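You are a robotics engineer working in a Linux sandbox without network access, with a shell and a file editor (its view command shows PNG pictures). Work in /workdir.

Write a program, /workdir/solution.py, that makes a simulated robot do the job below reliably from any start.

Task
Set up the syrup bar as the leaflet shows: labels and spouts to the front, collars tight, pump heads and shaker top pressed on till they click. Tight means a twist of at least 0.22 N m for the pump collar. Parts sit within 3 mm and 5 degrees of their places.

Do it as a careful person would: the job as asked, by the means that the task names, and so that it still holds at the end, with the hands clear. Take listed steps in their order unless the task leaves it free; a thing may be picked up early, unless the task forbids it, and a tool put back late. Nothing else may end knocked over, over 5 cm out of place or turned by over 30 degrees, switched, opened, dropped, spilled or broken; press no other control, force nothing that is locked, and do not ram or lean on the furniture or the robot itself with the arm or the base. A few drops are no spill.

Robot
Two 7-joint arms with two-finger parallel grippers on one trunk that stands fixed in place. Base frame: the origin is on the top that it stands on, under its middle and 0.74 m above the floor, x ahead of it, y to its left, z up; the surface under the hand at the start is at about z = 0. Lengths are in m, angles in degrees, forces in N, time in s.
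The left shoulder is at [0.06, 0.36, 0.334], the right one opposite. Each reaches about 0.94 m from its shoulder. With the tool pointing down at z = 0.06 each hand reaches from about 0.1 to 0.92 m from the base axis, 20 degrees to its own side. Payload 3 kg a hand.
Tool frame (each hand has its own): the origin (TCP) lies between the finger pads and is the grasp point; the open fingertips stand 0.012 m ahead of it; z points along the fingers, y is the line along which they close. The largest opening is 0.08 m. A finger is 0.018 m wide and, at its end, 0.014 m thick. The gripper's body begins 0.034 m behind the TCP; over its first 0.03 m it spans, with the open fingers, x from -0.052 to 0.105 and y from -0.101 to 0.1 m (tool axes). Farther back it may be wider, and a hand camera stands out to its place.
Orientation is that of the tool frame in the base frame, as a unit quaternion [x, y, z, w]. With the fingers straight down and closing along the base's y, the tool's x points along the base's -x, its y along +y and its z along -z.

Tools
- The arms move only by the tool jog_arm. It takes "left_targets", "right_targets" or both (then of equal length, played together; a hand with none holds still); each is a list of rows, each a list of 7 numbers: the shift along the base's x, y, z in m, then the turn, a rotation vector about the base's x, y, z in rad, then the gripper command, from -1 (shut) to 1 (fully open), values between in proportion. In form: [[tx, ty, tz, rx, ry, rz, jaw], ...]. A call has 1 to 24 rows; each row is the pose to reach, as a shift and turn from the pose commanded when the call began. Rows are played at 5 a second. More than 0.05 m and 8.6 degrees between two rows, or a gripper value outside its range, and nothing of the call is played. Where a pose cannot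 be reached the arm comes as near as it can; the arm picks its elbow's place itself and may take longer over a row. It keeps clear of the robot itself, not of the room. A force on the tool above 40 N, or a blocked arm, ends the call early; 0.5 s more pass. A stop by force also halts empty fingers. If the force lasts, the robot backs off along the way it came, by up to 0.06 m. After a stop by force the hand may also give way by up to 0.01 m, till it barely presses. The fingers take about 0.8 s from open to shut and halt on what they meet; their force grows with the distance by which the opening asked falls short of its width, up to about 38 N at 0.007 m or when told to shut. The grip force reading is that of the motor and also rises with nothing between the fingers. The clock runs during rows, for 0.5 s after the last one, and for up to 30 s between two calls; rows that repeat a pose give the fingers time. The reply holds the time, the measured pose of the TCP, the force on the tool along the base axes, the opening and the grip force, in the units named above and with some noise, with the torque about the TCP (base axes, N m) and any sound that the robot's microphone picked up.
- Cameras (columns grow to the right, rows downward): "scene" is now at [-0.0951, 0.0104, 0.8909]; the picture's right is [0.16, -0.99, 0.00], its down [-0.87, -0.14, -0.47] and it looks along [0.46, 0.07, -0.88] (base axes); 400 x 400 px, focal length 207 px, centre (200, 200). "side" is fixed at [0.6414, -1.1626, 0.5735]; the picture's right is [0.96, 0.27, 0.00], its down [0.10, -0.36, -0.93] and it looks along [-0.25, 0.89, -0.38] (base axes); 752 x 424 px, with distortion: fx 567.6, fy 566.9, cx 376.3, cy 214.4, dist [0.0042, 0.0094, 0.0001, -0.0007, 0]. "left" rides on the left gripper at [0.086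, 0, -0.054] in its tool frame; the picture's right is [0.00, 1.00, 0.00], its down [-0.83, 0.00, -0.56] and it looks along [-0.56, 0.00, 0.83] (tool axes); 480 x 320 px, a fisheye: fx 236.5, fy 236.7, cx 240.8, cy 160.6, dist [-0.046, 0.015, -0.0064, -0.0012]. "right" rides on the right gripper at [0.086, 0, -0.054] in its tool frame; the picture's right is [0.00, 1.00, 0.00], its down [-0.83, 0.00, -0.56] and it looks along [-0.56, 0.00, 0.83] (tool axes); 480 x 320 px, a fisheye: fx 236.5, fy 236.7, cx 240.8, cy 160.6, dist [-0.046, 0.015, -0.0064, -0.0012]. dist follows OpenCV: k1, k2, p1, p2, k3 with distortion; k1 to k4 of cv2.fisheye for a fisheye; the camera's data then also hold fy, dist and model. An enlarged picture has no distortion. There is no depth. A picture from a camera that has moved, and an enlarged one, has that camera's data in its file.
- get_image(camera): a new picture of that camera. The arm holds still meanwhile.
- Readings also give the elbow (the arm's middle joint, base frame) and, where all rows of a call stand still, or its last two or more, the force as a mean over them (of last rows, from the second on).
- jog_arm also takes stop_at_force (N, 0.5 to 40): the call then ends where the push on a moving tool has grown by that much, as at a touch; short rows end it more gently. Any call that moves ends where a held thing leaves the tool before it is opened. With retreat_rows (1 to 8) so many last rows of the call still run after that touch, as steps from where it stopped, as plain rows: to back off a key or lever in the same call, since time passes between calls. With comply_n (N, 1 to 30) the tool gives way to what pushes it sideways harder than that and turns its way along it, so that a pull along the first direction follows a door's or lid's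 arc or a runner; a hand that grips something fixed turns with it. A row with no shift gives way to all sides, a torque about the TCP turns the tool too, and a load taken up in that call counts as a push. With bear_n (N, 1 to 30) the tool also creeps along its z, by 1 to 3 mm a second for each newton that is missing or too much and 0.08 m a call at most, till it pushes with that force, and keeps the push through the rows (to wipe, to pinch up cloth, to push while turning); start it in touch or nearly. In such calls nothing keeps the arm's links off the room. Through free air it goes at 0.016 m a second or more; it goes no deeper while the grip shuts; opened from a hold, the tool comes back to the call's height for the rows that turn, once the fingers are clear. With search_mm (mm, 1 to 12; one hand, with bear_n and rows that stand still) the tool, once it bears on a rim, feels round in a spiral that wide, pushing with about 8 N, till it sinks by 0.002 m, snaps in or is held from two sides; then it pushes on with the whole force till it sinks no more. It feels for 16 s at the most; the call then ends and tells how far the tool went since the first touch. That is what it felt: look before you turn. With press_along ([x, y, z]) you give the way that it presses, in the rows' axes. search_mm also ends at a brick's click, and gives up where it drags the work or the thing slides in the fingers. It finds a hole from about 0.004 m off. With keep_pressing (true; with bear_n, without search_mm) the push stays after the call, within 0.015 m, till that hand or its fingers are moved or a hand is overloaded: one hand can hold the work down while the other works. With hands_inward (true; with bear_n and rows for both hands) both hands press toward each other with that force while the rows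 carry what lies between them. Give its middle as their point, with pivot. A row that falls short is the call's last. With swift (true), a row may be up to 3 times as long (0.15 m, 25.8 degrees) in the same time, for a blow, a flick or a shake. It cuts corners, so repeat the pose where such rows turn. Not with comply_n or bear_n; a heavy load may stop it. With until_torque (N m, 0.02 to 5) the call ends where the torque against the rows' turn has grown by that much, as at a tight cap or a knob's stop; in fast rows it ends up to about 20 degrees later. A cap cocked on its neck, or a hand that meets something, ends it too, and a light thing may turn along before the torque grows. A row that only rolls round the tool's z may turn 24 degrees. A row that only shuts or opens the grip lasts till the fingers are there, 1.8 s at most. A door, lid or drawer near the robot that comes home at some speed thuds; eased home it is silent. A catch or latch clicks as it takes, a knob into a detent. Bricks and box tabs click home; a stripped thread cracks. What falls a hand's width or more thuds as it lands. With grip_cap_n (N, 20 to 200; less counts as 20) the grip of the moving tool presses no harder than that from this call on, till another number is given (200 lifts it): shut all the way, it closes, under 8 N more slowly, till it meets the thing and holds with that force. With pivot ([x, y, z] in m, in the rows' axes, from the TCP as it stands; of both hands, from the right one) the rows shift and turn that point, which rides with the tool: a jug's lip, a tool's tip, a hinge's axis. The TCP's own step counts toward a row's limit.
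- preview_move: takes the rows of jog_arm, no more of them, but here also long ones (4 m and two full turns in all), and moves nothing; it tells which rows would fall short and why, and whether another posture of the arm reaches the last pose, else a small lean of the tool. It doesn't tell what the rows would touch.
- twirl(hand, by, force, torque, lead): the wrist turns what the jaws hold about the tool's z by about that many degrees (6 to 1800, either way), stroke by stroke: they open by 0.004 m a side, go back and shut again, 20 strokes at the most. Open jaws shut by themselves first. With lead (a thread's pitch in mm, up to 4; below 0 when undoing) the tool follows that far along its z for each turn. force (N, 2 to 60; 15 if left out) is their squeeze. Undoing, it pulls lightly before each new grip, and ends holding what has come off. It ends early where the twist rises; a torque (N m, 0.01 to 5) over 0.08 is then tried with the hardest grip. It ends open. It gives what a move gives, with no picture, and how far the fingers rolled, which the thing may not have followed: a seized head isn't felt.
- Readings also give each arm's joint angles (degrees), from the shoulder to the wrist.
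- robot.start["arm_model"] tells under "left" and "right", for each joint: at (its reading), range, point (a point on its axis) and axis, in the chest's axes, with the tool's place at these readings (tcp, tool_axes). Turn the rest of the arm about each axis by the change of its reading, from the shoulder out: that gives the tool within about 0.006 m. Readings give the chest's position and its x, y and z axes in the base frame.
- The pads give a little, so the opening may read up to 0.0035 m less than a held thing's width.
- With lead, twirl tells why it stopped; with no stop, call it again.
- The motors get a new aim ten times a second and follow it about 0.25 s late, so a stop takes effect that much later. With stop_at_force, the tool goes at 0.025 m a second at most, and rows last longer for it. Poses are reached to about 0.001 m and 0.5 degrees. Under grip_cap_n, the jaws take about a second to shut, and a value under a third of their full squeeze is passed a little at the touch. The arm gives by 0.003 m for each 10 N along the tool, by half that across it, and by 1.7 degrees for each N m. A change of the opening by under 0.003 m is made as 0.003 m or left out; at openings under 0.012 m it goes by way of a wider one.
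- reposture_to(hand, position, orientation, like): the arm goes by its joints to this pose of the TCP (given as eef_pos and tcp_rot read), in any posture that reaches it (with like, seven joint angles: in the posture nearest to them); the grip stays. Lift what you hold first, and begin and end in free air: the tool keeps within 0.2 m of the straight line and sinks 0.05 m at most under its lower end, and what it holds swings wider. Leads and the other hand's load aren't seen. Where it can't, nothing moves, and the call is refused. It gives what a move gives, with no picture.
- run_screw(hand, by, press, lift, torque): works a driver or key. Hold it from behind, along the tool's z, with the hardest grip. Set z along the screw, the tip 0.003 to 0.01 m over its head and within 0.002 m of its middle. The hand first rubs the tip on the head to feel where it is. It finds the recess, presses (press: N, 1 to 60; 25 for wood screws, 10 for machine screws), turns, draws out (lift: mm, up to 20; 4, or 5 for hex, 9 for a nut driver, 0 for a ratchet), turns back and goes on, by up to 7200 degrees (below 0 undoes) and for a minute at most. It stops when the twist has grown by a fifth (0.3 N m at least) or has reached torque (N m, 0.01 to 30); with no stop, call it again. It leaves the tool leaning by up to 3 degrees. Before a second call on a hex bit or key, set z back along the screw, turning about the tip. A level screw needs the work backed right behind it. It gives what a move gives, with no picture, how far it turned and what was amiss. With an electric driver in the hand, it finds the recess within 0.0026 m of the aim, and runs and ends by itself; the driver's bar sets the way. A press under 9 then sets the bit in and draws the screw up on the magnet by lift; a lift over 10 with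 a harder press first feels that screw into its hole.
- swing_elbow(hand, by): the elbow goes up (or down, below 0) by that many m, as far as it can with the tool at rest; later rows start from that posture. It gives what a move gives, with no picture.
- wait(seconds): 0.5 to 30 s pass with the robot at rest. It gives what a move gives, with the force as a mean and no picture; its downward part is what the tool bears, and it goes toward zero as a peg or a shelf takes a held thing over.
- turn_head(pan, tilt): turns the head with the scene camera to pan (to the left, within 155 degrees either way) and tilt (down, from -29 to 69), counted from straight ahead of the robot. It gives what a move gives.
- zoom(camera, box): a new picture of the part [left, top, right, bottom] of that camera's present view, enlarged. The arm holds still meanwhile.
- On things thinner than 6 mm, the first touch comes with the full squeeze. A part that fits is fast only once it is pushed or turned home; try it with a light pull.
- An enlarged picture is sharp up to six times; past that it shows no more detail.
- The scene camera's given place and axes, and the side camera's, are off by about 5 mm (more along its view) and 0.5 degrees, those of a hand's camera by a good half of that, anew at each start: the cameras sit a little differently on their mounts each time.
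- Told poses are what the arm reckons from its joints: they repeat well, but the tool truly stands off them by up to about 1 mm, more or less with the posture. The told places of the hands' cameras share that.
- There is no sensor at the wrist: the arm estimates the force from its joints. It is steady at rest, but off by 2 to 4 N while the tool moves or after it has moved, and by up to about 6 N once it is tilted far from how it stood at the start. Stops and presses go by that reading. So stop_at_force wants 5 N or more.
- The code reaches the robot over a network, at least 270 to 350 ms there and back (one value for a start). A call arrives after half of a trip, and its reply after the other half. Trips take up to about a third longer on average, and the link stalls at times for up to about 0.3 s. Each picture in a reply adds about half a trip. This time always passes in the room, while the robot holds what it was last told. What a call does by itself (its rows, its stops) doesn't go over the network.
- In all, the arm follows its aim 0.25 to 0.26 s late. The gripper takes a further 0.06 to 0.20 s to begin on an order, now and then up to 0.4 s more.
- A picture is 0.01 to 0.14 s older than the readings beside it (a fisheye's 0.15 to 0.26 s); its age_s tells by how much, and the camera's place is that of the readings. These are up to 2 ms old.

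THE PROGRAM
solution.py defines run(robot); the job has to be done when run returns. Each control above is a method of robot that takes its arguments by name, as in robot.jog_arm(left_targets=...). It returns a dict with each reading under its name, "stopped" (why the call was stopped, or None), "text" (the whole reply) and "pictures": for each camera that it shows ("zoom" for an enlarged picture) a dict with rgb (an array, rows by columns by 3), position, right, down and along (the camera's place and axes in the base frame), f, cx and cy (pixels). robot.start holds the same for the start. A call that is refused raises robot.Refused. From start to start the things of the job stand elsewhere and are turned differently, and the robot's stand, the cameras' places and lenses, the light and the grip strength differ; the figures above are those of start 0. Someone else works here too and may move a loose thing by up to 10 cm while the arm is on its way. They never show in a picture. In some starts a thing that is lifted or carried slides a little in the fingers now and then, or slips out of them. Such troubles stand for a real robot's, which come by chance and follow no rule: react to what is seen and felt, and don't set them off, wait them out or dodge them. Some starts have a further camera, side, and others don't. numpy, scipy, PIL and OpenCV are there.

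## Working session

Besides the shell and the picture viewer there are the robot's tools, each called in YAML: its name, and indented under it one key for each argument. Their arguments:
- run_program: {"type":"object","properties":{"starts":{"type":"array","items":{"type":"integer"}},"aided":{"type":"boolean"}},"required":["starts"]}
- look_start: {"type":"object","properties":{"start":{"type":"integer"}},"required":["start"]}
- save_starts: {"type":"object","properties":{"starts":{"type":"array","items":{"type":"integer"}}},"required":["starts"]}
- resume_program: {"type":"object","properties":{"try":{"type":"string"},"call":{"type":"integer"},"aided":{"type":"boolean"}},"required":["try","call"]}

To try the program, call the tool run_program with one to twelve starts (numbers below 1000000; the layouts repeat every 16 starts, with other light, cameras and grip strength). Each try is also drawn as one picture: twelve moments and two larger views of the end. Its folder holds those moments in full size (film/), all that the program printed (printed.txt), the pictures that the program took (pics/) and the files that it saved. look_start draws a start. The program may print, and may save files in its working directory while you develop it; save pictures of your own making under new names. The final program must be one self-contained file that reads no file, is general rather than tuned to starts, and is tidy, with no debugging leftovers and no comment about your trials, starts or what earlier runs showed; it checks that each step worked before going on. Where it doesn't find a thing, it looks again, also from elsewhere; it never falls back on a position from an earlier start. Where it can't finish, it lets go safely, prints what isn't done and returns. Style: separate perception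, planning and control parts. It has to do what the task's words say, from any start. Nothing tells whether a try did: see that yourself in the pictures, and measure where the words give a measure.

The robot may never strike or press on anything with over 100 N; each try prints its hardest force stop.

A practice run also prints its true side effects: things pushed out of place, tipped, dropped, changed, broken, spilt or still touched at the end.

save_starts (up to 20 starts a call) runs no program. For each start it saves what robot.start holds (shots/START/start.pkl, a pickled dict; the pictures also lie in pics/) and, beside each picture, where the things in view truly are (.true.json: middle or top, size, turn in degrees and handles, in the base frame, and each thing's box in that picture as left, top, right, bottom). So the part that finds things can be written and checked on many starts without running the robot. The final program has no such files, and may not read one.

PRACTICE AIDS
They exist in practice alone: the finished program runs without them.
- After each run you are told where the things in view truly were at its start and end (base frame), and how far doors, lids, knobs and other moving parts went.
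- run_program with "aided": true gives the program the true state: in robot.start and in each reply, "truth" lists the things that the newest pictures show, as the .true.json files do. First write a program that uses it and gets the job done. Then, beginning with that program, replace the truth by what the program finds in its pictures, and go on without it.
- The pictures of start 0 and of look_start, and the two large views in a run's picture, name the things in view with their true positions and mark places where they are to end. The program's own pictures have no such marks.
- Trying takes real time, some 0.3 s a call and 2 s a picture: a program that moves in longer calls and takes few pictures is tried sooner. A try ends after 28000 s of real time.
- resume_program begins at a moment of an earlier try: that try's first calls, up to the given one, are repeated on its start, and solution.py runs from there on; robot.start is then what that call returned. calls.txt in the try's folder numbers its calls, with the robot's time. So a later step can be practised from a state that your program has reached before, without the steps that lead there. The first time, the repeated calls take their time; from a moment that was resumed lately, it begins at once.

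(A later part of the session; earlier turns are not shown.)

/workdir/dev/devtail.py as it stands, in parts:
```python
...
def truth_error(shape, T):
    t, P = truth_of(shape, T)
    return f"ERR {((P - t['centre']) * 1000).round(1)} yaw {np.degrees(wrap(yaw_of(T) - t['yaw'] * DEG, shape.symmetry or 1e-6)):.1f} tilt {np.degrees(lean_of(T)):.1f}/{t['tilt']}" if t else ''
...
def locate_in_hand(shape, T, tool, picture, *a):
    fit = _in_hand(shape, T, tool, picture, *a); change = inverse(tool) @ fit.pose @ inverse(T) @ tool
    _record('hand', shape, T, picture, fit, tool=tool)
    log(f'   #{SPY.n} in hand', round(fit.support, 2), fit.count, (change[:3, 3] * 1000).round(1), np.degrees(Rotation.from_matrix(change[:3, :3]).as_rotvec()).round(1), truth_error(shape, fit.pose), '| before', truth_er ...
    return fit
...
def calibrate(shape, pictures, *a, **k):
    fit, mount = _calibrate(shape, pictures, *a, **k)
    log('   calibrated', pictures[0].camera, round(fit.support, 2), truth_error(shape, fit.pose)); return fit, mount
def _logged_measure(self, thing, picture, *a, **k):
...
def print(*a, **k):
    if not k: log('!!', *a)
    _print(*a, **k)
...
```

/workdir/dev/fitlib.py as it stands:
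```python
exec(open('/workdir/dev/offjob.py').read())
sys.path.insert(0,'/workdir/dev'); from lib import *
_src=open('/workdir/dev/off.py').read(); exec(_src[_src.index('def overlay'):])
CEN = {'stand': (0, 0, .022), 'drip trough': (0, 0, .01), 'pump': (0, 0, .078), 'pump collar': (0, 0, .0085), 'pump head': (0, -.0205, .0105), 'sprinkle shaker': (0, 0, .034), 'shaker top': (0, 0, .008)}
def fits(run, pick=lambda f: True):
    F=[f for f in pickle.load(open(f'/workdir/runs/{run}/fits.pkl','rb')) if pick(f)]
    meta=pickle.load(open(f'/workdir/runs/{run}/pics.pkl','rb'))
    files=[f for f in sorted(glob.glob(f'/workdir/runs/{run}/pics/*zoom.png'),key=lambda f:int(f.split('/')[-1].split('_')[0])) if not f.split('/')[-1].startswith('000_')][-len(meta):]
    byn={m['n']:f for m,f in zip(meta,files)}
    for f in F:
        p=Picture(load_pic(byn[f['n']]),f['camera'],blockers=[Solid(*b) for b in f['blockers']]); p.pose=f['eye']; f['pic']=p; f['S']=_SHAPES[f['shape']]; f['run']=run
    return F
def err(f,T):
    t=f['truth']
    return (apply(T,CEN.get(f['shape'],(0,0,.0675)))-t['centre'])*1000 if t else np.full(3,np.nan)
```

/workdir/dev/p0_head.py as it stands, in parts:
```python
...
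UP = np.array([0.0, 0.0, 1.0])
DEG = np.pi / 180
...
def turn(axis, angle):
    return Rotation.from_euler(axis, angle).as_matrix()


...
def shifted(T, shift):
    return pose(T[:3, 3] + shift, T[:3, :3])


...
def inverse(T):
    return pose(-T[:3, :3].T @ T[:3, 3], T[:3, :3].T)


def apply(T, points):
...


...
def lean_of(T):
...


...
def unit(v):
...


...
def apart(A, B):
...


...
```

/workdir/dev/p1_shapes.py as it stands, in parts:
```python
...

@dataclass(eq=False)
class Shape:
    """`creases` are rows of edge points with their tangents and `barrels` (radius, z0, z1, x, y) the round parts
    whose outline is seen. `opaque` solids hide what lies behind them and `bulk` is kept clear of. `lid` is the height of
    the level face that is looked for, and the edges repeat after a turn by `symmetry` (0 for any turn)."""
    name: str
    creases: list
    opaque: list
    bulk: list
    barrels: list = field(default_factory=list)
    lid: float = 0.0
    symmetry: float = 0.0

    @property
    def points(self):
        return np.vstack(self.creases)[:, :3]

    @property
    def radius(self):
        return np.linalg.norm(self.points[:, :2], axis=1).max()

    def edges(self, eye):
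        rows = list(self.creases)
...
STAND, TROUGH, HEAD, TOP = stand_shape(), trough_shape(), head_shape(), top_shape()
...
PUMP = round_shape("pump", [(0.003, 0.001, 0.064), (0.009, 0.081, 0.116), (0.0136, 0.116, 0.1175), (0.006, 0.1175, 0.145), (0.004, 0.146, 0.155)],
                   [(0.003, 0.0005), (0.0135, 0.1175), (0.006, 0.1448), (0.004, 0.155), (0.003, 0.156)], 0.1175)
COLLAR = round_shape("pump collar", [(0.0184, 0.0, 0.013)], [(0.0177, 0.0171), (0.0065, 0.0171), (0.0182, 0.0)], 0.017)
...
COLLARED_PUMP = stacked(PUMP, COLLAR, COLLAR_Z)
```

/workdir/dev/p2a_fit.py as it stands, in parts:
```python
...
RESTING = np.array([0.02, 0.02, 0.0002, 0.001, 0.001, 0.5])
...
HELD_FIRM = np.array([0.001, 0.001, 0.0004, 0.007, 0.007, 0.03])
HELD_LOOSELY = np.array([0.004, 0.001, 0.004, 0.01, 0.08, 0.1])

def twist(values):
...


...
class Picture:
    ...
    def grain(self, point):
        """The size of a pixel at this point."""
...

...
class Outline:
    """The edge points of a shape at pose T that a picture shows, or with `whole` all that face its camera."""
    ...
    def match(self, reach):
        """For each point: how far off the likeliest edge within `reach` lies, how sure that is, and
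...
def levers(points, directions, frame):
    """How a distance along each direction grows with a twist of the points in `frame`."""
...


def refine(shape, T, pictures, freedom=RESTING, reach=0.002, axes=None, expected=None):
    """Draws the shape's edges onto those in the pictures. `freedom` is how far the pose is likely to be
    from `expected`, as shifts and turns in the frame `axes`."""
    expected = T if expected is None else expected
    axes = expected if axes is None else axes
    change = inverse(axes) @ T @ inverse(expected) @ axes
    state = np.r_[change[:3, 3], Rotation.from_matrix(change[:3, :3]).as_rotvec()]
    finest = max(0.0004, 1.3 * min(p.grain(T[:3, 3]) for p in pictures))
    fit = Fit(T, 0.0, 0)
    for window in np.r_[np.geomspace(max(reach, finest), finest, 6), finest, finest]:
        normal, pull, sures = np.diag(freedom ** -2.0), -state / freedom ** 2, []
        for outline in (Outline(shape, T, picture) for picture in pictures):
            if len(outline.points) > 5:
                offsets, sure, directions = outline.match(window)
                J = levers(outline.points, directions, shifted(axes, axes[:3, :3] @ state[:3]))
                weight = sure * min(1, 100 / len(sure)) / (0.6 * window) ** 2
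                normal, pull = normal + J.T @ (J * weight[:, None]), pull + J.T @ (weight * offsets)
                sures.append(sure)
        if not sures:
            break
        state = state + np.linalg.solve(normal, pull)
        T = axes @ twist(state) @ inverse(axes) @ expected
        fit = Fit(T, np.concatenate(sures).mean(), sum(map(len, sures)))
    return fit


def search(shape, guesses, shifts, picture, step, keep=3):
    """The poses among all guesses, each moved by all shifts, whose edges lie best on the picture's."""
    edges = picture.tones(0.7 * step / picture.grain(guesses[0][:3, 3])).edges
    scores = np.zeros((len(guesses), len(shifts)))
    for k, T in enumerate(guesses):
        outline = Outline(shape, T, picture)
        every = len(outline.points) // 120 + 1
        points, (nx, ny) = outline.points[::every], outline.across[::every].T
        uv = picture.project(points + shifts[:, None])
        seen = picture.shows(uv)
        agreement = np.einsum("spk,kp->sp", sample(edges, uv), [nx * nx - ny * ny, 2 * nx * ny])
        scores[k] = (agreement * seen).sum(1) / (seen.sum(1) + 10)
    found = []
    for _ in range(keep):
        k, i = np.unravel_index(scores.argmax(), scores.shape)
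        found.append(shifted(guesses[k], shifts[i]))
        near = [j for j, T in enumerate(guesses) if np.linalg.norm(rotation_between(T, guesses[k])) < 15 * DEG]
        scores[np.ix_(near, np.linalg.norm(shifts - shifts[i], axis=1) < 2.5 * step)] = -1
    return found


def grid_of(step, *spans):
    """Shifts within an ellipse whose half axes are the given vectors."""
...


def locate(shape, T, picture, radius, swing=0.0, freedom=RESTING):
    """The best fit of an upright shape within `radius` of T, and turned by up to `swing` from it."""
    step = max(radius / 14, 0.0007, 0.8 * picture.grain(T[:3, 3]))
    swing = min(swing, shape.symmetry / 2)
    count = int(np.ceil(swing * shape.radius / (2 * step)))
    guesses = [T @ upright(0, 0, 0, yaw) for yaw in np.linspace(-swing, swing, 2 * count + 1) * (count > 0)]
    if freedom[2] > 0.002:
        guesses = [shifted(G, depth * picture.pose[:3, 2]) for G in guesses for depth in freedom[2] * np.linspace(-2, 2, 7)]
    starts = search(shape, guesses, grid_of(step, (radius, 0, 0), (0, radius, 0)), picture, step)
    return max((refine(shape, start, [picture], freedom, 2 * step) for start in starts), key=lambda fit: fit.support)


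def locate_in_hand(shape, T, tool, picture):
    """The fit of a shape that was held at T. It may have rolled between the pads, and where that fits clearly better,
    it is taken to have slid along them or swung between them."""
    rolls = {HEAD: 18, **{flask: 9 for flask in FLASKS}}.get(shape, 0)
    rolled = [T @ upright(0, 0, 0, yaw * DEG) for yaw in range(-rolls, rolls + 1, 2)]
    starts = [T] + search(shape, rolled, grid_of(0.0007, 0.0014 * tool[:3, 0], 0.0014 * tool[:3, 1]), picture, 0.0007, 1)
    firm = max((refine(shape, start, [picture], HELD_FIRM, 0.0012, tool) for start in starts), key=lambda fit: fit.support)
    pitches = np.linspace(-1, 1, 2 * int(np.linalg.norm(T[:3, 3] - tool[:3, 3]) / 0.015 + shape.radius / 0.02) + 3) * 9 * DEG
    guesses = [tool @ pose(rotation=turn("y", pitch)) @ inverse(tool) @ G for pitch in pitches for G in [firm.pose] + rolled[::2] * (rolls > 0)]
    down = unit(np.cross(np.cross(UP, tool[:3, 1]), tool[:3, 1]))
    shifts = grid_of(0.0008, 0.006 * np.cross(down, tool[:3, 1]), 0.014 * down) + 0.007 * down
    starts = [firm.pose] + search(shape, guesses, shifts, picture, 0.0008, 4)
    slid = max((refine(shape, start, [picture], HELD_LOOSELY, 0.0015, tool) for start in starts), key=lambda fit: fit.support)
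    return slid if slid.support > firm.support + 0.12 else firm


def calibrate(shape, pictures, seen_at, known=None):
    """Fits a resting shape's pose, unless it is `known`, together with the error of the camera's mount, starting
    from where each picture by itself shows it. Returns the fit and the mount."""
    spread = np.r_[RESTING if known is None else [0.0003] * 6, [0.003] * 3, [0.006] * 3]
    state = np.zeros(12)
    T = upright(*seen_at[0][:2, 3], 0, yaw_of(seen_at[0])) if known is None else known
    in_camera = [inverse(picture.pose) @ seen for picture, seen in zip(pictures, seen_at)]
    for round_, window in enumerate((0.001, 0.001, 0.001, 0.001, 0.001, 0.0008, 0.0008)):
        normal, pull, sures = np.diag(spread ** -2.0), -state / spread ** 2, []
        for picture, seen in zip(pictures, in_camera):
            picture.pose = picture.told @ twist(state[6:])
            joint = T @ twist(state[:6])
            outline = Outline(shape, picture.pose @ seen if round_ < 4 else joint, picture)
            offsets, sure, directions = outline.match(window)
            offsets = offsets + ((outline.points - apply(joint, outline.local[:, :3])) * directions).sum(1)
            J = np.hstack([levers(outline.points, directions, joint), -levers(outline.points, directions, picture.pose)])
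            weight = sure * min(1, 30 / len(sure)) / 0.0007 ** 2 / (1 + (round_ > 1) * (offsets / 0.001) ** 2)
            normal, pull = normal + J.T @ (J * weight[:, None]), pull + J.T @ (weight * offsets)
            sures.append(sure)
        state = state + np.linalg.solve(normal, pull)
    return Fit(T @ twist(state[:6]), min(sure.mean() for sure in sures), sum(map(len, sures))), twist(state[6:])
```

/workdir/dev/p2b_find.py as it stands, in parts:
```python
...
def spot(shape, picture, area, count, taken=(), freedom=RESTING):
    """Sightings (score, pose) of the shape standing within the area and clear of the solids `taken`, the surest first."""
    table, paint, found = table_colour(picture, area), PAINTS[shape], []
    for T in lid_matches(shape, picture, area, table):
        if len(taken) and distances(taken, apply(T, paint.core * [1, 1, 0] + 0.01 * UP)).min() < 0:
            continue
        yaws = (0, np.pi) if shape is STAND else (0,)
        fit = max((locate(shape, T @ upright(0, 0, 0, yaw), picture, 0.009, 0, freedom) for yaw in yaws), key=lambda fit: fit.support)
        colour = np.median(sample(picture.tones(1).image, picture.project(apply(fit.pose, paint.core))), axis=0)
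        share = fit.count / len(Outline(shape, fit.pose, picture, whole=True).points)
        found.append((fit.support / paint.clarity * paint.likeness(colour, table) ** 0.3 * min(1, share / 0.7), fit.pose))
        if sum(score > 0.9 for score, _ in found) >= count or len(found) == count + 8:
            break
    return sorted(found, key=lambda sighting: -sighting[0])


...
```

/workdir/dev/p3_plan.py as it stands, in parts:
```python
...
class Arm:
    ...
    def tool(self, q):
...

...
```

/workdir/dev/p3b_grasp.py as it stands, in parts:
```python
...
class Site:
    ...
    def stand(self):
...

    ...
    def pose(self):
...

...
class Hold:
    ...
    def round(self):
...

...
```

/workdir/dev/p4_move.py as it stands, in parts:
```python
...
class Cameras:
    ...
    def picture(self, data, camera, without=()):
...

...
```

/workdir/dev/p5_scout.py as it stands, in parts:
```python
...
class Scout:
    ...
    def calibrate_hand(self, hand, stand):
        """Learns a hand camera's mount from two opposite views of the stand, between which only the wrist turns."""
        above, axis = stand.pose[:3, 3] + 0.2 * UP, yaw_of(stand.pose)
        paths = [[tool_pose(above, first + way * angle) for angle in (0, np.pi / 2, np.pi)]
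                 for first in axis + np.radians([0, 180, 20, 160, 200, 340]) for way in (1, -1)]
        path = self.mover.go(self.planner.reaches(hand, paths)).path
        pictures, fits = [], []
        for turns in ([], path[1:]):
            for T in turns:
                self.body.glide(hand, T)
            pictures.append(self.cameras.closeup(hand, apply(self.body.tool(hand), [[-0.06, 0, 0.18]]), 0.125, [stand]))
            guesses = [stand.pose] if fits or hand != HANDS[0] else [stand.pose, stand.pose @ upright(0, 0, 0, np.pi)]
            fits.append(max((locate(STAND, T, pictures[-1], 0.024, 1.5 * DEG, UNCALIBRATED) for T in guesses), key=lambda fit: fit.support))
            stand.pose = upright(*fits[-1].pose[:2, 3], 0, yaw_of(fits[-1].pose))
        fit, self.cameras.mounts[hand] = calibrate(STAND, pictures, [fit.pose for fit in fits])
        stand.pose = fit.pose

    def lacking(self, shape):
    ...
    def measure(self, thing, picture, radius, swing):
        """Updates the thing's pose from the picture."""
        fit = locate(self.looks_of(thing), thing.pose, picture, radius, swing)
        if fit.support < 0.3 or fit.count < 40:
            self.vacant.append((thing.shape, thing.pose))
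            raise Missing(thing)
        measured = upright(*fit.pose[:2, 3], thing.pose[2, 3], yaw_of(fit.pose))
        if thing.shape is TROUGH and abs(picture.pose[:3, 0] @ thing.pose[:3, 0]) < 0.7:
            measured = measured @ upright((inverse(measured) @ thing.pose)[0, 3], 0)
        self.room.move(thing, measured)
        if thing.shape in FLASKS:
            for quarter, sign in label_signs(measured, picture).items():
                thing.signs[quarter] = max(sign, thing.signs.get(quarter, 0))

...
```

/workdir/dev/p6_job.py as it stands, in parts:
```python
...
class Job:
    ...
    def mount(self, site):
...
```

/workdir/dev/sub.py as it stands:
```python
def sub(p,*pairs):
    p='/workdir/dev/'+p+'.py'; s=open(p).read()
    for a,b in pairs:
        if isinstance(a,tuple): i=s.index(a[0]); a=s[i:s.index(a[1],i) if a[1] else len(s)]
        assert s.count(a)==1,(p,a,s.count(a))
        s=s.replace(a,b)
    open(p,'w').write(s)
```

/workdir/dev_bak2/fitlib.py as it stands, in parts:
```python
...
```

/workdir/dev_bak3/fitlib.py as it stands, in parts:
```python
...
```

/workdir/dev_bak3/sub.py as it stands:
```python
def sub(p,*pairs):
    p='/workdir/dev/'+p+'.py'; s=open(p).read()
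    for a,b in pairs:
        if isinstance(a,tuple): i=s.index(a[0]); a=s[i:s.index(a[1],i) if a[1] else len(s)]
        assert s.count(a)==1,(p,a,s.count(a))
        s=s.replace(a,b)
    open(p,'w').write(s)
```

```bash
cd /workdir; grep -n "in hand" runs/025_start2/log.txt | cut -c1-200 | sed -n '15,24p'; grep -n "in hand\|!!\|==" runs/025_start13/log.txt | cut -c1-200 | sed -n '14,32p'; cat dev/offjob.py
```

```text
388:   #260 in hand 0.77 299 [-0.9  0.4 -0.2] [-0.3  0.1  0. ] ERR [ 0.5 -0.3 -0.1] yaw 0.0 tilt 0.3/0 | before ERR [-0.4 -0.5 -0.3] yaw 0.0 tilt 0.2/0
393:   #263 in hand 0.55 301 [ 0.  -0.6 -0. ] [-0.1  0.2  0. ] ERR [-0.2 -0.5 -0.3] yaw -0.0 tilt 0.4/0 | before ERR [ 0.2 -0.2 -0.3] yaw 0.0 tilt 0.2/0
419:   #281 in hand 0.39 306 [ 0.   0.6 -0. ] [-0.1 -0.1  0.6] ERR [-0.3 -0.5 11.7] yaw -0.0 tilt 0.4/0 | before ERR [-0.4 -1.4 11.7] yaw 0.0 tilt 0.1/0
424:   #284 in hand 0.32 306 [ 0.3 -0.1 -0. ] [ 0.1  0.  -0.7] ERR [-1.8  0.6 11.8] yaw 0.0 tilt 0.3/0 | before ERR [-1.4  1.  11.9] yaw -0.0 tilt 0.1/0
434:   #291 in hand 0.4 307 [ 0.1  0.  -0. ] [-0.1  0.1  0.3] ERR [-1.2  0.6 13.3] yaw 0.0 tilt 0.2/0 | before ERR [-1.   0.5 13.2] yaw -0.0 tilt 0.1/0
439:   #294 in hand 0.31 294 [ 0.6 -0.3 -0. ] [-0.2  0.1  0.8] ERR [-1.5  0.6 12.3] yaw 0.0 tilt 0.4/0 | before ERR [-0.8  0.5 12.5] yaw -0.0 tilt 0.1/0
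452:   #304 in hand 0.37 287 [ 0.1 -0.   0. ] [ 0.  -0.1 -0. ] ERR [-2.   0.1 12.6] yaw 0.0 tilt 0.1/0 | before ERR [-2.   0.1 12.7] yaw -0.0 tilt 0.1/0
457:   #307 in hand 0.33 286 [-0.2 -0.1 -0.2] [-0.1  0.1  0.4] ERR [-2.1 -0.2 12.1] yaw 0.0 tilt 0.4/0 | before ERR [-2.1 -0.3 11.8] yaw 0.0 tilt 0.2/0
468:   #315 in hand 0.38 307 [0.2 0.3 0.1] [ 0. -0.  0.] ERR [-1.5  0.  13.1] yaw 0.0 tilt 0.1/0 | before ERR [-1.4 -0.2 13.3] yaw -0.0 tilt 0.1/0
473:   #318 in hand 0.34 308 [ 0.2  0.1 -0.1] [ 0.1  0.3 -0.4] ERR [-2.6 -0.2 12.7] yaw 0.0 tilt 0.2/0 | before ERR [-2.  -0.2 12.6] yaw 0.0 tilt 0.2/0
257:   #165 in hand 0.65 193 [-0.   0.2 -0.1] [0.2 0.3 0.7] ERR [ 0.1 -0.8  0.8] yaw -0.7 tilt 0.4/0 | before ERR [ 0.4 -1.   0.7] yaw 0.1 tilt 0.1/0
262:   #168 in hand 0.65 193 [-0.1 -0.2 -0.2] [ 0.   0.2 -0.6] ERR [ 0.4 -1.1  0.2] yaw -0.0 tilt 0.2/0 | before ERR [ 0.6 -0.9  0. ] yaw -0.6 tilt 0.1/0
272:== pump of the cake batter flask
288:   #186 in hand 0.45 289 [ 0.5 -0.  -0.1] [-0.2  0.4 -1.1] ERR [ 0.3  0.7 13.8] yaw 0.0 tilt 0.8/0 | before ERR [ 1.1  1.2 13.6] yaw -0.0 tilt 0.2/0
293:   #189 in hand 0.44 196 [1.6 0.3 7.6] [ 0.  -6.9  0.4] ERR [1.6 3.6 6.7] yaw -0.0 tilt 7.1/1 | before ERR [ 0.2  0.7 13.3] yaw -0.0 tilt 0.3/1
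302:!! pump of the cake batter flask: the pump of the cake batter flask does not go in
305:   #198 in hand 0.77 281 [-4.4  0.1  3.9] [-0.   4.5 -0.1] ERR [-0.6  0.5  2.8] yaw -0.0 tilt 4.6/5 | before ERR [0.5 2.3 7.4] yaw 0.0 tilt 0.3/5
310:   #201 in hand 0.54 286 [ 0.  -0.1  0.1] [0.  0.2 0.2] ERR [-0.5  0.3  1.9] yaw -0.0 tilt 0.5/1 | before ERR [-0.6  0.6  1.9] yaw 0.0 tilt 0.3/1
317:!! pump of the cake batter flask: the pump of the cake batter flask does not go in
320:   #208 in hand 0.81 298 [-1.5  0.4  3. ] [-0.   0.4  0. ] ERR [-0.7  0.6  1.9] yaw -0.0 tilt 0.6/1 | before ERR [-0.4  0.4  5.2] yaw 0.0 tilt 0.3/1
325:   #211 in hand 0.52 292 [ 0.5 -0.3  0.3] [-0.   0.1 -0.2] ERR [-0.3  0.1  2.7] yaw 0.0 tilt 0.3/0 | before ERR [-0.1  0.8  2.9] yaw -0.0 tilt 0.2/0
331:!! pump of the cake batter flask: the pump of the cake batter flask does not go in
334:   #217 in hand 0.79 303 [-0.4 -0.2  0.1] [ 0.  -0.   0.1] ERR [-0.   0.3  2.7] yaw 0.0 tilt 0.3/0 | before ERR [-0.5  0.1  2.9] yaw 0.0 tilt 0.3/0
339:   #220 in hand 0.57 299 [0.1 0.5 0.1] [-0.   0.1 -0. ] ERR [-0.   0.1  1.8] yaw 0.0 tilt 0.4/0 | before ERR [0.6 0.1 1.8] yaw -0.0 tilt 0.4/0
347:!! pump of the cake batter flask: the pump of the cake batter flask does not go in
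350:   #228 in hand 0.81 292 [ 0.3 -0.2  0.2] [-0.  -0.  -0.1] ERR [-0.7  0.5  2.2] yaw -0.0 tilt 0.2/0 | before ERR [-0.7  0.9  2.3] yaw 0.0 tilt 0.1/0
355:   #231 in hand 0.56 296 [-0.1 -0.3 -0. ] [0.  0.3 0.2] ERR [-0.7  0.5  2.3] yaw -0.0 tilt 0.0/0 | before ERR [-1.   0.9  2.3] yaw -0.0 tilt 0.2/0
362:!! pump of the cake batter flask: the pump of the cake batter flask does not go in
365:   #238 in hand 0.8 296 [ 0.1  0.2 -0. ] [-0.1  0.2 -0.4] ERR [-0.8  0.3  2.3] yaw -0.0 tilt 0.3/1 | before ERR [-0.4  0.4  2.2] yaw 0.0 tilt 0.2/1
# offline job from a checkpoint
import pickle,time,sys
def log(*a): print(*a)
exec(''.join(open('/workdir/dev/'+p+'.py').read() for p in ['p0_head','p1_shapes','p2a_fit','p2b_find','p3_plan','p3b_grasp','p4_move','p5_scout','p6_job']))
np.set_printoptions(precision=3,suppress=True,linewidth=200)
_SHAPES = {s.name: s for s in [STAND, TROUGH, HEAD, TOP, RACK, LEAFLET, PUMP, COLLAR, SHAKER] + FLASKS}
def restore(path):
    d = pickle.load(open(path, 'rb'))
    class R: start=d['start']
    job = Job(R); job.body.readings = dict(d['last']); job.body.jaws = d['jaws']; job.body.aims = d['aims']; job.room.area = d['area']; job.scout.cameras.mounts = d['mounts']; job.scout.unseen = d['unseen']
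    for t in d['things']:
        job.room.things.append(Thing(_SHAPES[t['shape']], t['pose'])); vars(job.room.things[-1]).update({k: v for k, v in t.items() if k != 'shape'})
    th = job.room.things; job.sites = leaflet_steps(job.room.all(STAND)[0])
    for t in th: t.carrier = None if t.carrier is None else th[t.carrier]
    k = len(th) - d['lost']; job.room.things, job.room.lost = th[:k], th[k:]
    for s, i in zip(job.sites, d['sites']): s.thing = None if i is None else th[i]
    job.mover.loads.update({h: l and Load(th[l[0]], Hold(**l[1]), l[2]) for h, l in d['loads'].items()})
    return job
def setq(job,hand,q):
    b=job.body; a=b.arms[hand]; T=a.tool(q)
    b.readings={**b.readings,hand+'_joint angles':a.to_readings(q),hand+'_eef_pos':T[:3,3],hand+'_tcp_rot':Rotation.from_matrix(T[:3,:3]).as_quat()}
    b.aims[hand]=T
```

```bash
cd /workdir; cp -r dev dev_bak4; export OMP_NUM_THREADS=1 OPENBLAS_NUM_THREADS=1; cat > /tmp/e1.py <<'EOF'
exec(open('/workdir/dev/sub.py').read())
sub('p2a_fit',
('''@dataclass
class Fit:
    pose: np.ndarray
    support: float
    count: int
''','''@dataclass
class Fit:
    """A pose with its evidence: the shape's edge points that are in view, the directions across which they were
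    looked for in the picture, and how surely each was found there."""
    pose: np.ndarray
    local: np.ndarray = field(default_factory=lambda: np.zeros((0, 3)))
    across: np.ndarray = field(default_factory=lambda: np.zeros((0, 3)))
    sure: np.ndarray = field(default_factory=lambda: np.zeros(0))

    @property
    def support(self):
        return self.sure.sum() / max(len(self.sure), 1)

    def support_against(self, rival):
        """The support from those edges alone that the rival has elsewhere."""
        gaps = ((apply(rival.pose, self.local) - apply(self.pose, self.local)) * self.across).sum(1)
        weights = np.clip(np.abs(gaps) / 0.001 - 0.3, 0, 1)
        return weights @ self.sure / (weights.sum() + 10)

    def lead_over(self, rival):
        return self.support_against(rival) - rival.support_against(self)
'''),
(('def refine(','def search('),'''def refine(shape, T, picture, freedom=RESTING, reach=0.002, axes=None):
    """Draws the shape's edges onto those in the picture. `freedom` is how far the pose is likely to be
    from T, as shifts and turns in the frame `axes`."""
    axes = T if axes is None else axes
    fit, state = Fit(T), np.zeros(6)
    finest = max(0.0004, 1.3 * picture.grain(T[:3, 3]))
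    for window in np.r_[np.geomspace(max(reach, finest), finest, 6), finest, finest]:
        outline = Outline(shape, fit.pose, picture)
        if len(outline.points) < 6:
            break
        offsets, sure, directions = outline.match(window)
        J = levers(outline.points, directions, shifted(axes, axes[:3, :3] @ state[:3]))
        weight = sure * min(1, 100 / len(sure)) / (0.6 * window) ** 2
        state = state + np.linalg.solve(np.diag(freedom ** -2.0) + J.T @ (J * weight[:, None]), J.T @ (weight * offsets) - state / freedom ** 2)
        fit = Fit(axes @ twist(state) @ inverse(axes) @ T, outline.local[:, :3], directions, sure)
    return fit


'''),
('refine(shape, start, [picture], freedom, 2 * step)','refine(shape, start, picture, freedom, 2 * step)'),
('refine(shape, start, [picture], HELD_FIRM','refine(shape, start, picture, HELD_FIRM'),
('''    slid = max((refine(shape, start, [picture], HELD_LOOSELY, 0.0015, tool) for start in starts), key=lambda fit: fit.support)
    return slid if slid.support > firm.support + 0.12 else firm
''','''    slid = max((refine(shape, start, picture, HELD_LOOSELY, 0.0015, tool) for start in starts), key=lambda fit: fit.support)
    global DBG; DBG = firm, slid
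    return slid if slid.support > firm.support + 0.12 else firm
'''),
('''Returns the fit and the mount."""''','''Returns the pose and the mount."""'''),
('''        normal, pull, sures = np.diag(spread ** -2.0), -state / spread ** 2, []
        for picture, seen''','''        normal, pull = np.diag(spread ** -2.0), -state / spread ** 2
        for picture, seen'''),
('''            sures.append(sure)
        state = state + np.linalg.solve(normal, pull)
    return Fit(T @ twist(state[:6]), min(sure.mean() for sure in sures), sum(map(len, sures))), twist(state[6:])''','''        state = state + np.linalg.solve(normal, pull)
    return T @ twist(state[:6]), twist(state[6:])'''),
)
sub('p2b_find',('share = fit.count /','share = len(fit.sure) /'))
sub('p5_scout',('fit.count < 40','len(fit.sure) < 40'),('''        fit, self.cameras.mounts[hand] = calibrate(STAND, pictures, [fit.pose for fit in fits])
        stand.pose = fit.pose
''','''        stand.pose, self.cameras.mounts[hand] = calibrate(STAND, pictures, [fit.pose for fit in fits])
'''))
s=open('/workdir/dev/devtail.py').read().replace('fit.count','len(fit.sure)').replace("round(fit.support, 2), truth_error(shape, fit.pose)); return fit, mount","truth_error(shape, fit)); return fit, mount")
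open('/workdir/dev/devtail.py','w').write(s)
EOF
python3 /tmp/e1.py; cat > t30.py <<'EOF'
exec(open('/workdir/dev/fitlib.py').read())
import time,collections
runs=sys.argv[1].split(','); rng=np.random.default_rng(0); rows=[]; t0=time.time()
def dist(f,A,B):
    c=CEN.get(f['shape'],(0,0,.0675)); return np.abs(apply(A,c)-apply(B,c)).max()*1000
for run in runs:
    k=0
    for f in fits(run,lambda f:f['kind']=='hand'):
        S=f['S']; T=f['T']; t=f['truth']
        if S is PUMP and t and abs(err(f,T)[2])>1.5:
            k+=1
            if k>4: continue
        ref=locate_in_hand(S,T,f['tool'],f['pic']); firm,slid=DBG
        if t and abs(err(f,ref.pose)[2])>2.5: print('skip',run,f['n'],S.name,err(f,ref.pose)); continue
        real=bool(t) and abs(err(f,T)[2])>2.5
        rows.append((run,f['n'],S.name,'real' if real else 'plain',dist(f,firm.pose,ref.pose),dist(f,slid.pose,ref.pose),firm.support,slid.support,slid.lead_over(firm),np.degrees(lean_of(slid.pose)-lean_of(ref.pose))))
        for _ in range(2):
            dz=rng.uniform(.003,.015); T=shifted(ref.pose,dz*UP+f['tool'][:3,0]*rng.normal(0,.001)); T=f['tool']@pose(rotation=turn('y',rng.uniform(-3,3)*DEG))@inverse(f['tool'])@T
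            locate_in_hand(S,T,f['tool'],f['pic']); firm,slid=DBG
            rows.append((run,f['n'],S.name,'sim',dist(f,firm.pose,ref.pose),dist(f,slid.pose,ref.pose),firm.support,slid.support,slid.lead_over(firm),np.degrees(lean_of(slid.pose)-lean_of(ref.pose))))
pickle.dump(rows,open(sys.argv[2],'wb')); print(len(rows),time.time()-t0)
EOF
ls runs | grep -E "^0(1[5-9]|2)" | tr '\n' ' '; for r in runs/01[5-9]* runs/02*; do [ -f $r/fits.pkl ] && echo -n "$r:$(grep -c 'in hand' $r/log.txt) "; done
```

```text
015_start0 016_start0 017_start0 018_start0 019_start0 020_start0 020_start2 020_start4 020_start5 021_start4 022_start4 023_start0 023_start1 023_start10 023_start11 023_start12 023_start13 023_start3 023_start5 023_start6 023_start7 023_start8 023_start9 024_start2 025_start0 025_start13 025_start2 025_start3 runs/015_start0:11 runs/016_start0:0 runs/017_start0:0 runs/018_start0:2 runs/019_start0:3 runs/020_start0:0 runs/020_start2:23 runs/020_start4:21 runs/020_start5:0 runs/021_start4:0 runs/022_start4:0 runs/023_start0:0 runs/023_start1:0 runs/023_start10:0 runs/023_start11:0 runs/023_start12:0 runs/023_start13:0 runs/023_start3:0 runs/023_start5:0 runs/023_start6:0 runs/023_start7:0 runs/023_start8:0 runs/023_start9:0 runs/024_start2:0 runs/025_start0:0 runs/025_start13:26 runs/025_start2:32 runs/025_start3:33 
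```

```bash
cd /workdir; export OMP_NUM_THREADS=1 OPENBLAS_NUM_THREADS=1; (python3 t30.py 025_start2,025_start13,018_start0,019_start0 /tmp/a.pkl & python3 t30.py 025_start3,020_start2,020_start4 /tmp/b.pkl; wait); cat > t31.py <<'EOF'
import pickle,numpy as np,collections
R=pickle.load(open('/tmp/a.pkl','rb'))+pickle.load(open('/tmp/b.pkl','rb'))
G=collections.defaultdict(list)
for r in R: G[r[2].split()[-1]].append(r)
for k,v in G.items():
    p=[r for r in v if r[3]=='plain']; s=[r for r in v if r[3]!='plain']
    good=[r for r in s if r[5]<2]
    print(k,'plain',len(p),'lead top',np.sort([r[8] for r in p])[::-1][:4].round(2),'| slid',len(s),'found',len(good),'lead low',np.sort([r[8] for r in good])[:7].round(2))
    for r in s:
        if r[5]>=2: print('     miss',r[0][4:],r[1],r[3],np.round(r[4:],2))
EOF
python3 t31.py
```

```text
skip 025_start13 186 pump [-0.117  0.294  2.776]
114 78.70646548271179
231 148.79145526885986
trough plain 12 lead top [0.16 0.11 0.08 0.  ] | slid 24 found 4 lead low [0.31 0.36 0.38 0.45]
     miss start2 87 sim [10.46  2.64  0.57  0.89  0.56 -0.06]
     miss start2 87 sim [3.2  3.97 0.62 0.71 0.19 0.69]
     miss start2 90 sim [11.2   3.11  0.72  0.74  0.09  1.06]
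     miss start2 90 sim [13.85  5.1   0.58  0.85  0.45 -0.19]
     miss start13 54 sim [ 7.16  4.73  0.57  0.64  0.37 -0.08]
     miss start13 54 sim [ 9.94  4.89  0.55  0.64  0.37 -0.12]
     miss start13 57 sim [13.48 12.01  0.64  0.65 -0.02  1.3 ]
     miss start3 53 sim [10.52  5.84  0.6   0.78  0.47  0.39]
     miss start3 53 sim [3.02 5.27 0.58 0.79 0.49 0.38]
     miss start3 56 sim [14.15  5.57  0.58  0.74  0.45 -0.05]
     miss start2 69 sim [ 4.92  5.5   0.52  0.73  0.37 -0.09]
     miss start2 72 sim [ 9.63 10.92  0.54  0.62  0.14  0.31]
     miss start2 72 sim [ 3.22  6.53  0.5   0.76  0.42 -0.15]
     miss start4 54 sim [5.5  6.76 0.61 0.75 0.36 0.68]
     miss start4 57 sim [10.48  3.29  0.51  0.59  0.07  0.67]
     miss start4 57 sim [ 9.96 10.28  0.57  0.67  0.19  0.72]
     miss start4 68 sim [13.97  4.52  0.56  0.68  0.34  0.09]
     miss start4 68 sim [11.65  6.08  0.54  0.67  0.37  0.1 ]
     miss start4 71 sim [13.95  4.01  0.49  0.74  0.37  0.59]
     miss start4 71 sim [13.53 17.24  0.55  0.64 -0.02  5.73]
flask plain 38 lead top [0.02 0.   0.   0.  ] | slid 82 found 82 lead low [0.19 0.26 0.26 0.28 0.29 0.3  0.31]
pump plain 31 lead top [0.2  0.06 0.06 0.04] | slid 80 found 74 lead low [0.11 0.24 0.25 0.26 0.27 0.28 0.29]
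     miss start2 294 sim [ 3.    2.17  0.38  0.54  0.33 -1.63]
     miss start13 201 sim [9.79 4.3  0.28 0.48 0.28 3.82]
     miss start3 205 sim [14.58  4.27  0.33  0.44  0.11  6.81]
     miss start3 244 sim [12.98  3.36  0.47  0.64  0.23  0.19]
     miss start3 247 sim [12.71  3.42  0.37  0.44  0.21  1.5 ]
     miss start4 266 sim [14.27  2.61  0.37  0.51  0.24  2.58]
collar plain 12 lead top [0.33 0.14 0.   0.  ] | slid 27 found 27 lead low [0.27 0.44 0.45 0.45 0.46 0.47 0.48]
head plain 8 lead top [0.07 0.   0.   0.  ] | slid 16 found 13 lead low [0.2  0.21 0.26 0.28 0.35 0.36 0.41]
     miss start3 474 sim [10.01  4.94  0.36  0.73  0.36 -0.13]
     miss start3 571 sim [13.2   6.29  0.23  0.57  0.32  0.29]
     miss start3 571 sim [14.26  5.71  0.24  0.54  0.29  0.3 ]
shaker plain 2 lead top [0.16 0.  ] | slid 4 found 4 lead low [0.22 0.32 0.33 0.36]
top plain 3 lead top [0.27 0.   0.  ] | slid 6 found 2 lead low [0.63 0.67]
     miss start3 614 sim [ 7.59 13.51  0.41  0.86  0.27  0.93]
     miss start3 614 sim [ 9.74 12.99  0.3   0.88  0.36  1.33]
     miss start3 620 sim [10.49 15.67  0.23  0.89  0.42  5.  ]
     miss start3 620 sim [10.95 15.7   0.25  0.9   0.41  5.08]
```

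```bash
cd /workdir; export OMP_NUM_THREADS=1 OPENBLAS_NUM_THREADS=1; cat > /tmp/e2.py <<'EOF'
exec(open('/workdir/dev/sub.py').read())
sub('p2a_fit',
(('''    down = unit(np.cross(np.cross(UP''','def calibrate('),'''    down = unit(np.cross(np.cross(UP, tool[:3, 1]), tool[:3, 1]))
    shifts = grid_of(0.0008, 0.003 * np.cross(down, tool[:3, 1]), 0.013 * down) + 0.007 * down
    starts = [firm.pose] + search(shape, guesses, shifts, picture, 0.0008, 5)
    fits = [refine(shape, start, picture, HELD_LOOSELY, 0.0015, tool) for start in starts]
    slid = max(fits, key=lambda fit: fit.support)
    global DBG; DBG = firm, slid
    return slid if slid.lead_over(firm) > 0.2 and slid.support > firm.support + 0.04 else firm


'''),
("HELD_LOOSELY = np.array([0.004, 0.001, 0.004, 0.01, 0.08, 0.1])","HELD_LOOSELY = np.array([0.002, 0.001, 0.003, 0.01, 0.06, 0.1])"),
("return self.sure.sum() / max(len(self.sure), 1)","return self.sure.sum() / (len(self.sure) + 4)"),
)
EOF
python3 /tmp/e2.py; (python3 t30.py 025_start2,025_start13,018_start0,019_start0 /tmp/a.pkl & python3 t30.py 025_start3,020_start2,020_start4 /tmp/b.pkl; wait); python3 t31.py
cat > t32.py <<'EOF'
exec(open('/workdir/dev/fitlib.py').read())
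import collections
rng=np.random.default_rng(1); G=collections.defaultdict(lambda:[[],[]])
for run in sys.argv[1].split(','):
    for f in fits(run,lambda f:f['kind']=='rest'):
        S=COLLARED_PUMP if f.get('looks') else f['S']; p=f['pic']; a=f['args'] or (.005,.02)
        if f['truth'] is None and S not in (HEAD,TOP,COLLAR): continue
        fit=locate(S,f['T'],p,*a); key=(S.name.split()[-1]+('+' if f.get('looks') else ''),'placed' if f.get('placed') else 'near' if a[0]<.004 else 'far')
        G[key][0].append((round(fit.support,2),len(fit.sure),run[4:],f['n']))
        if not f.get('placed') and S is not STAND:
            for _ in range(2):
                h=rng.uniform(0,6.3); d=rng.uniform(a[0]+.008,.05); T=shifted(f['T'],d*np.array([np.cos(h),np.sin(h),0])); fit=locate(S,T,p,*a)
                if len(fit.sure)>=40 and apart(fit.pose,f['fit'])>.004: G[key][1].append(round(fit.support,2))
for k in sorted(G):
    t,fl=G[k]; t.sort(); print(k,len(t),'true low',[(float(x[0]),x[1]) for x in t[:4]],t[0][2:],'med',t[len(t)//2][0],'| false',len(fl),np.sort(fl)[::-1][:5])
EOF
python3 t32.py 025_start2,025_start13,025_start3,020_start2,020_start4,015_start0
```

```text
117 77.99611854553223
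231 143.16755080223083
trough plain 12 lead top [0.19 0.1  0.09 0.  ] | slid 24 found 8 lead low [0.14 0.28 0.32 0.36 0.37 0.37 0.45]
     miss start2 87 sim [ 1.046e+01  2.600e+00  5.400e-01  8.400e-01  5.400e-01 -1.000e-02]
     miss start2 87 sim [3.2  4.   0.6  0.7  0.23 0.4 ]
     miss start2 90 sim [11.2   3.1   0.69  0.71  0.08  0.6 ]
     miss start2 90 sim [13.85  3.    0.55  0.81  0.45 -0.2 ]
     miss start13 54 sim [ 7.16  2.28  0.54  0.61  0.35 -0.04]
     miss start13 54 sim [ 9.94  2.02  0.53  0.6   0.35 -0.02]
     miss start13 57 sim [13.48  8.87  0.61  0.67  0.12  0.4 ]
     miss start13 57 sim [6.4  3.23 0.55 0.67 0.37 0.34]
     miss start3 53 sim [10.52  3.06  0.58  0.75  0.45  0.43]
     miss start3 53 sim [3.02 3.34 0.56 0.75 0.47 0.41]
     miss start2 69 sim [ 4.92  2.48  0.5   0.7   0.39 -0.06]
     miss start2 72 sim [ 9.63 10.92  0.52  0.59  0.13  0.33]
     miss start2 72 sim [ 3.22  2.77  0.48  0.71  0.41 -0.16]
     miss start4 57 sim [ 9.96 10.2   0.55  0.65  0.17  0.66]
     miss start4 68 sim [13.97  2.49  0.53  0.64  0.33  0.11]
     miss start4 71 sim [13.95  3.69  0.47  0.7   0.36  0.6 ]
flask plain 38 lead top [0.01 0.   0.   0.  ] | slid 82 found 82 lead low [0.18 0.26 0.26 0.26 0.29 0.31 0.31]
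pump plain 31 lead top [0.2  0.06 0.04 0.03] | slid 83 found 75 lead low [0.14 0.28 0.28 0.29 0.3  0.3  0.31]
     miss start2 242 sim [14.33  2.01  0.39  0.55  0.22  2.89]
     miss start13 201 sim [14.99  5.07  0.27  0.46  0.21  3.42]
     miss start13 201 sim [5.77 6.34 0.45 0.58 0.03 7.31]
     miss start3 205 sim [14.58  4.29  0.33  0.44  0.12  6.82]
     miss start3 244 sim [12.98  3.15  0.46  0.63  0.24  0.12]
     miss start3 247 sim [12.71  3.5   0.36  0.43  0.22  1.52]
     miss start4 266 sim [7.38 2.05 0.42 0.52 0.29 0.64]
     miss start4 266 sim [14.27  2.64  0.36  0.5   0.24  2.56]
collar plain 12 lead top [0.4  0.14 0.   0.  ] | slid 27 found 27 lead low [0.36 0.36 0.36 0.43 0.44 0.45 0.47]
head plain 8 lead top [0. 0. 0. 0.] | slid 16 found 14 lead low [0.21 0.22 0.26 0.28 0.37 0.39 0.42]
     miss start3 571 sim [13.2   6.31  0.23  0.55  0.31  0.29]
     miss start3 571 sim [14.26  5.57  0.23  0.53  0.3   0.26]
shaker plain 2 lead top [0.17 0.  ] | slid 4 found 4 lead low [0.24 0.33 0.36 0.41]
top plain 3 lead top [0.03 0.   0.  ] | slid 6 found 3 lead low [0.4  0.65 0.66]
     miss start3 614 sim [ 7.59 13.5   0.4   0.73  0.27  0.94]
     miss start3 614 sim [ 9.74 14.11  0.28  0.71  0.36  0.42]
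     miss start3 620 sim [10.02 14.53  0.24  0.64  0.33  7.04]
('collar', 'far') 14 true low [(0.74, 105), (0.75, 105), (0.76, 105), (0.78, 104)] ('start3', 391) med 0.82 | false 25 [0.31 0.25 0.25 0.25 0.24]
('collar', 'near') 14 true low [(0.71, 87), (0.71, 87), (0.76, 86), (0.79, 105)] ('start3', 326) med 0.81 | false 22 [0.29 0.28 0.28 0.26 0.25]
('collar', 'placed') 9 true low [(0.58, 84), (0.63, 80), (0.65, 88), (0.67, 82)] ('start3', 413) med 0.68 | false 0 []
('flask', 'far') 48 true low [(0.61, 193), (0.61, 211), (0.62, 210), (0.63, 189)] ('start0', 197) med 0.71 | false 96 [0.46 0.4  0.39 0.38 0.38]
('flask', 'near') 21 true low [(0.57, 209), (0.59, 208), (0.61, 209), (0.62, 210)] ('start3', 94) med 0.69 | false 42 [0.39 0.32 0.31 0.29 0.28]
('flask', 'placed') 82 true low [(0.48, 164), (0.49, 199), (0.52, 165), (0.53, 200)] ('start2', 203) med 0.65 | false 0 []
('head', 'far') 6 true low [(0.54, 217), (0.66, 213), (0.75, 212), (0.77, 235)] ('start3', 559) med 0.77 | false 12 [0.4  0.36 0.33 0.29 0.28]
('head', 'near') 6 true low [(0.49, 193), (0.56, 207), (0.65, 187), (0.74, 187)] ('start3', 562) med 0.74 | false 11 [0.33 0.33 0.31 0.3  0.3 ]
('head', 'placed') 5 true low [(0.5, 237), (0.51, 240), (0.74, 217), (0.75, 235)] ('start3', 507) med 0.74 | false 0 []
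('pump', 'far') 26 true low [(0.62, 174), (0.63, 194), (0.64, 110), (0.64, 190)] ('start2', 203) med 0.7 | false 48 [0.44 0.41 0.37 0.35 0.32]
('pump', 'near') 21 true low [(0.58, 314), (0.69, 259), (0.69, 312), (0.7, 312)] ('start4', 193) med 0.77 | false 39 [0.4  0.39 0.38 0.36 0.35]
('pump', 'placed') 24 true low [(0.58, 174), (0.62, 173), (0.63, 174), (0.64, 110)] ('start2', 260) med 0.67 | false 0 []
('pump+', 'placed') 5 true low [(0.59, 182), (0.6, 216), (0.61, 214), (0.64, 215)] ('start3', 499) med 0.61 | false 0 []
('shaker', 'far') 1 true low [(0.4, 300)] ('start3', 581) med 0.4 | false 2 [0.19 0.18]
('shaker', 'near') 1 true low [(0.39, 238)] ('start3', 584) med 0.39 | false 2 [0.24 0.21]
('shaker', 'placed') 3 true low [(0.4, 263), (0.46, 263), (0.48, 263)] ('start3', 597) med 0.46 | false 0 []
('stand', 'far') 55 true low [(0.58, 412), (0.58, 580), (0.6, 312), (0.6, 385)] ('start2', 192) med 0.71 | false 0 []
('top', 'far') 1 true low [(0.78, 303)] ('start3', 605) med 0.78 | false 2 [0.25 0.14]
('top', 'near') 1 true low [(0.68, 250)] ('start3', 608) med 0.68 | false 2 [0.4  0.31]
('top', 'placed') 1 true low [(0.3, 279)] ('start3', 633) med 0.3 | false 0 []
('trough', 'far') 12 true low [(0.57, 259), (0.59, 167), (0.6, 259), (0.6, 259)] ('start2', 49) med 0.61 | false 24 [0.56 0.56 0.55 0.54 0.52]
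('trough', 'near') 5 true low [(0.56, 119), (0.66, 98), (0.66, 122), (0.67, 88)] ('start4', 49) med 0.66 | false 10 [0.64 0.43 0.35 0.33 0.3 ]
('trough', 'placed') 5 true low [(0.5, 147), (0.62, 172), (0.64, 145), (0.69, 170)] ('start13', 68) med 0.64 | false 0 []
```

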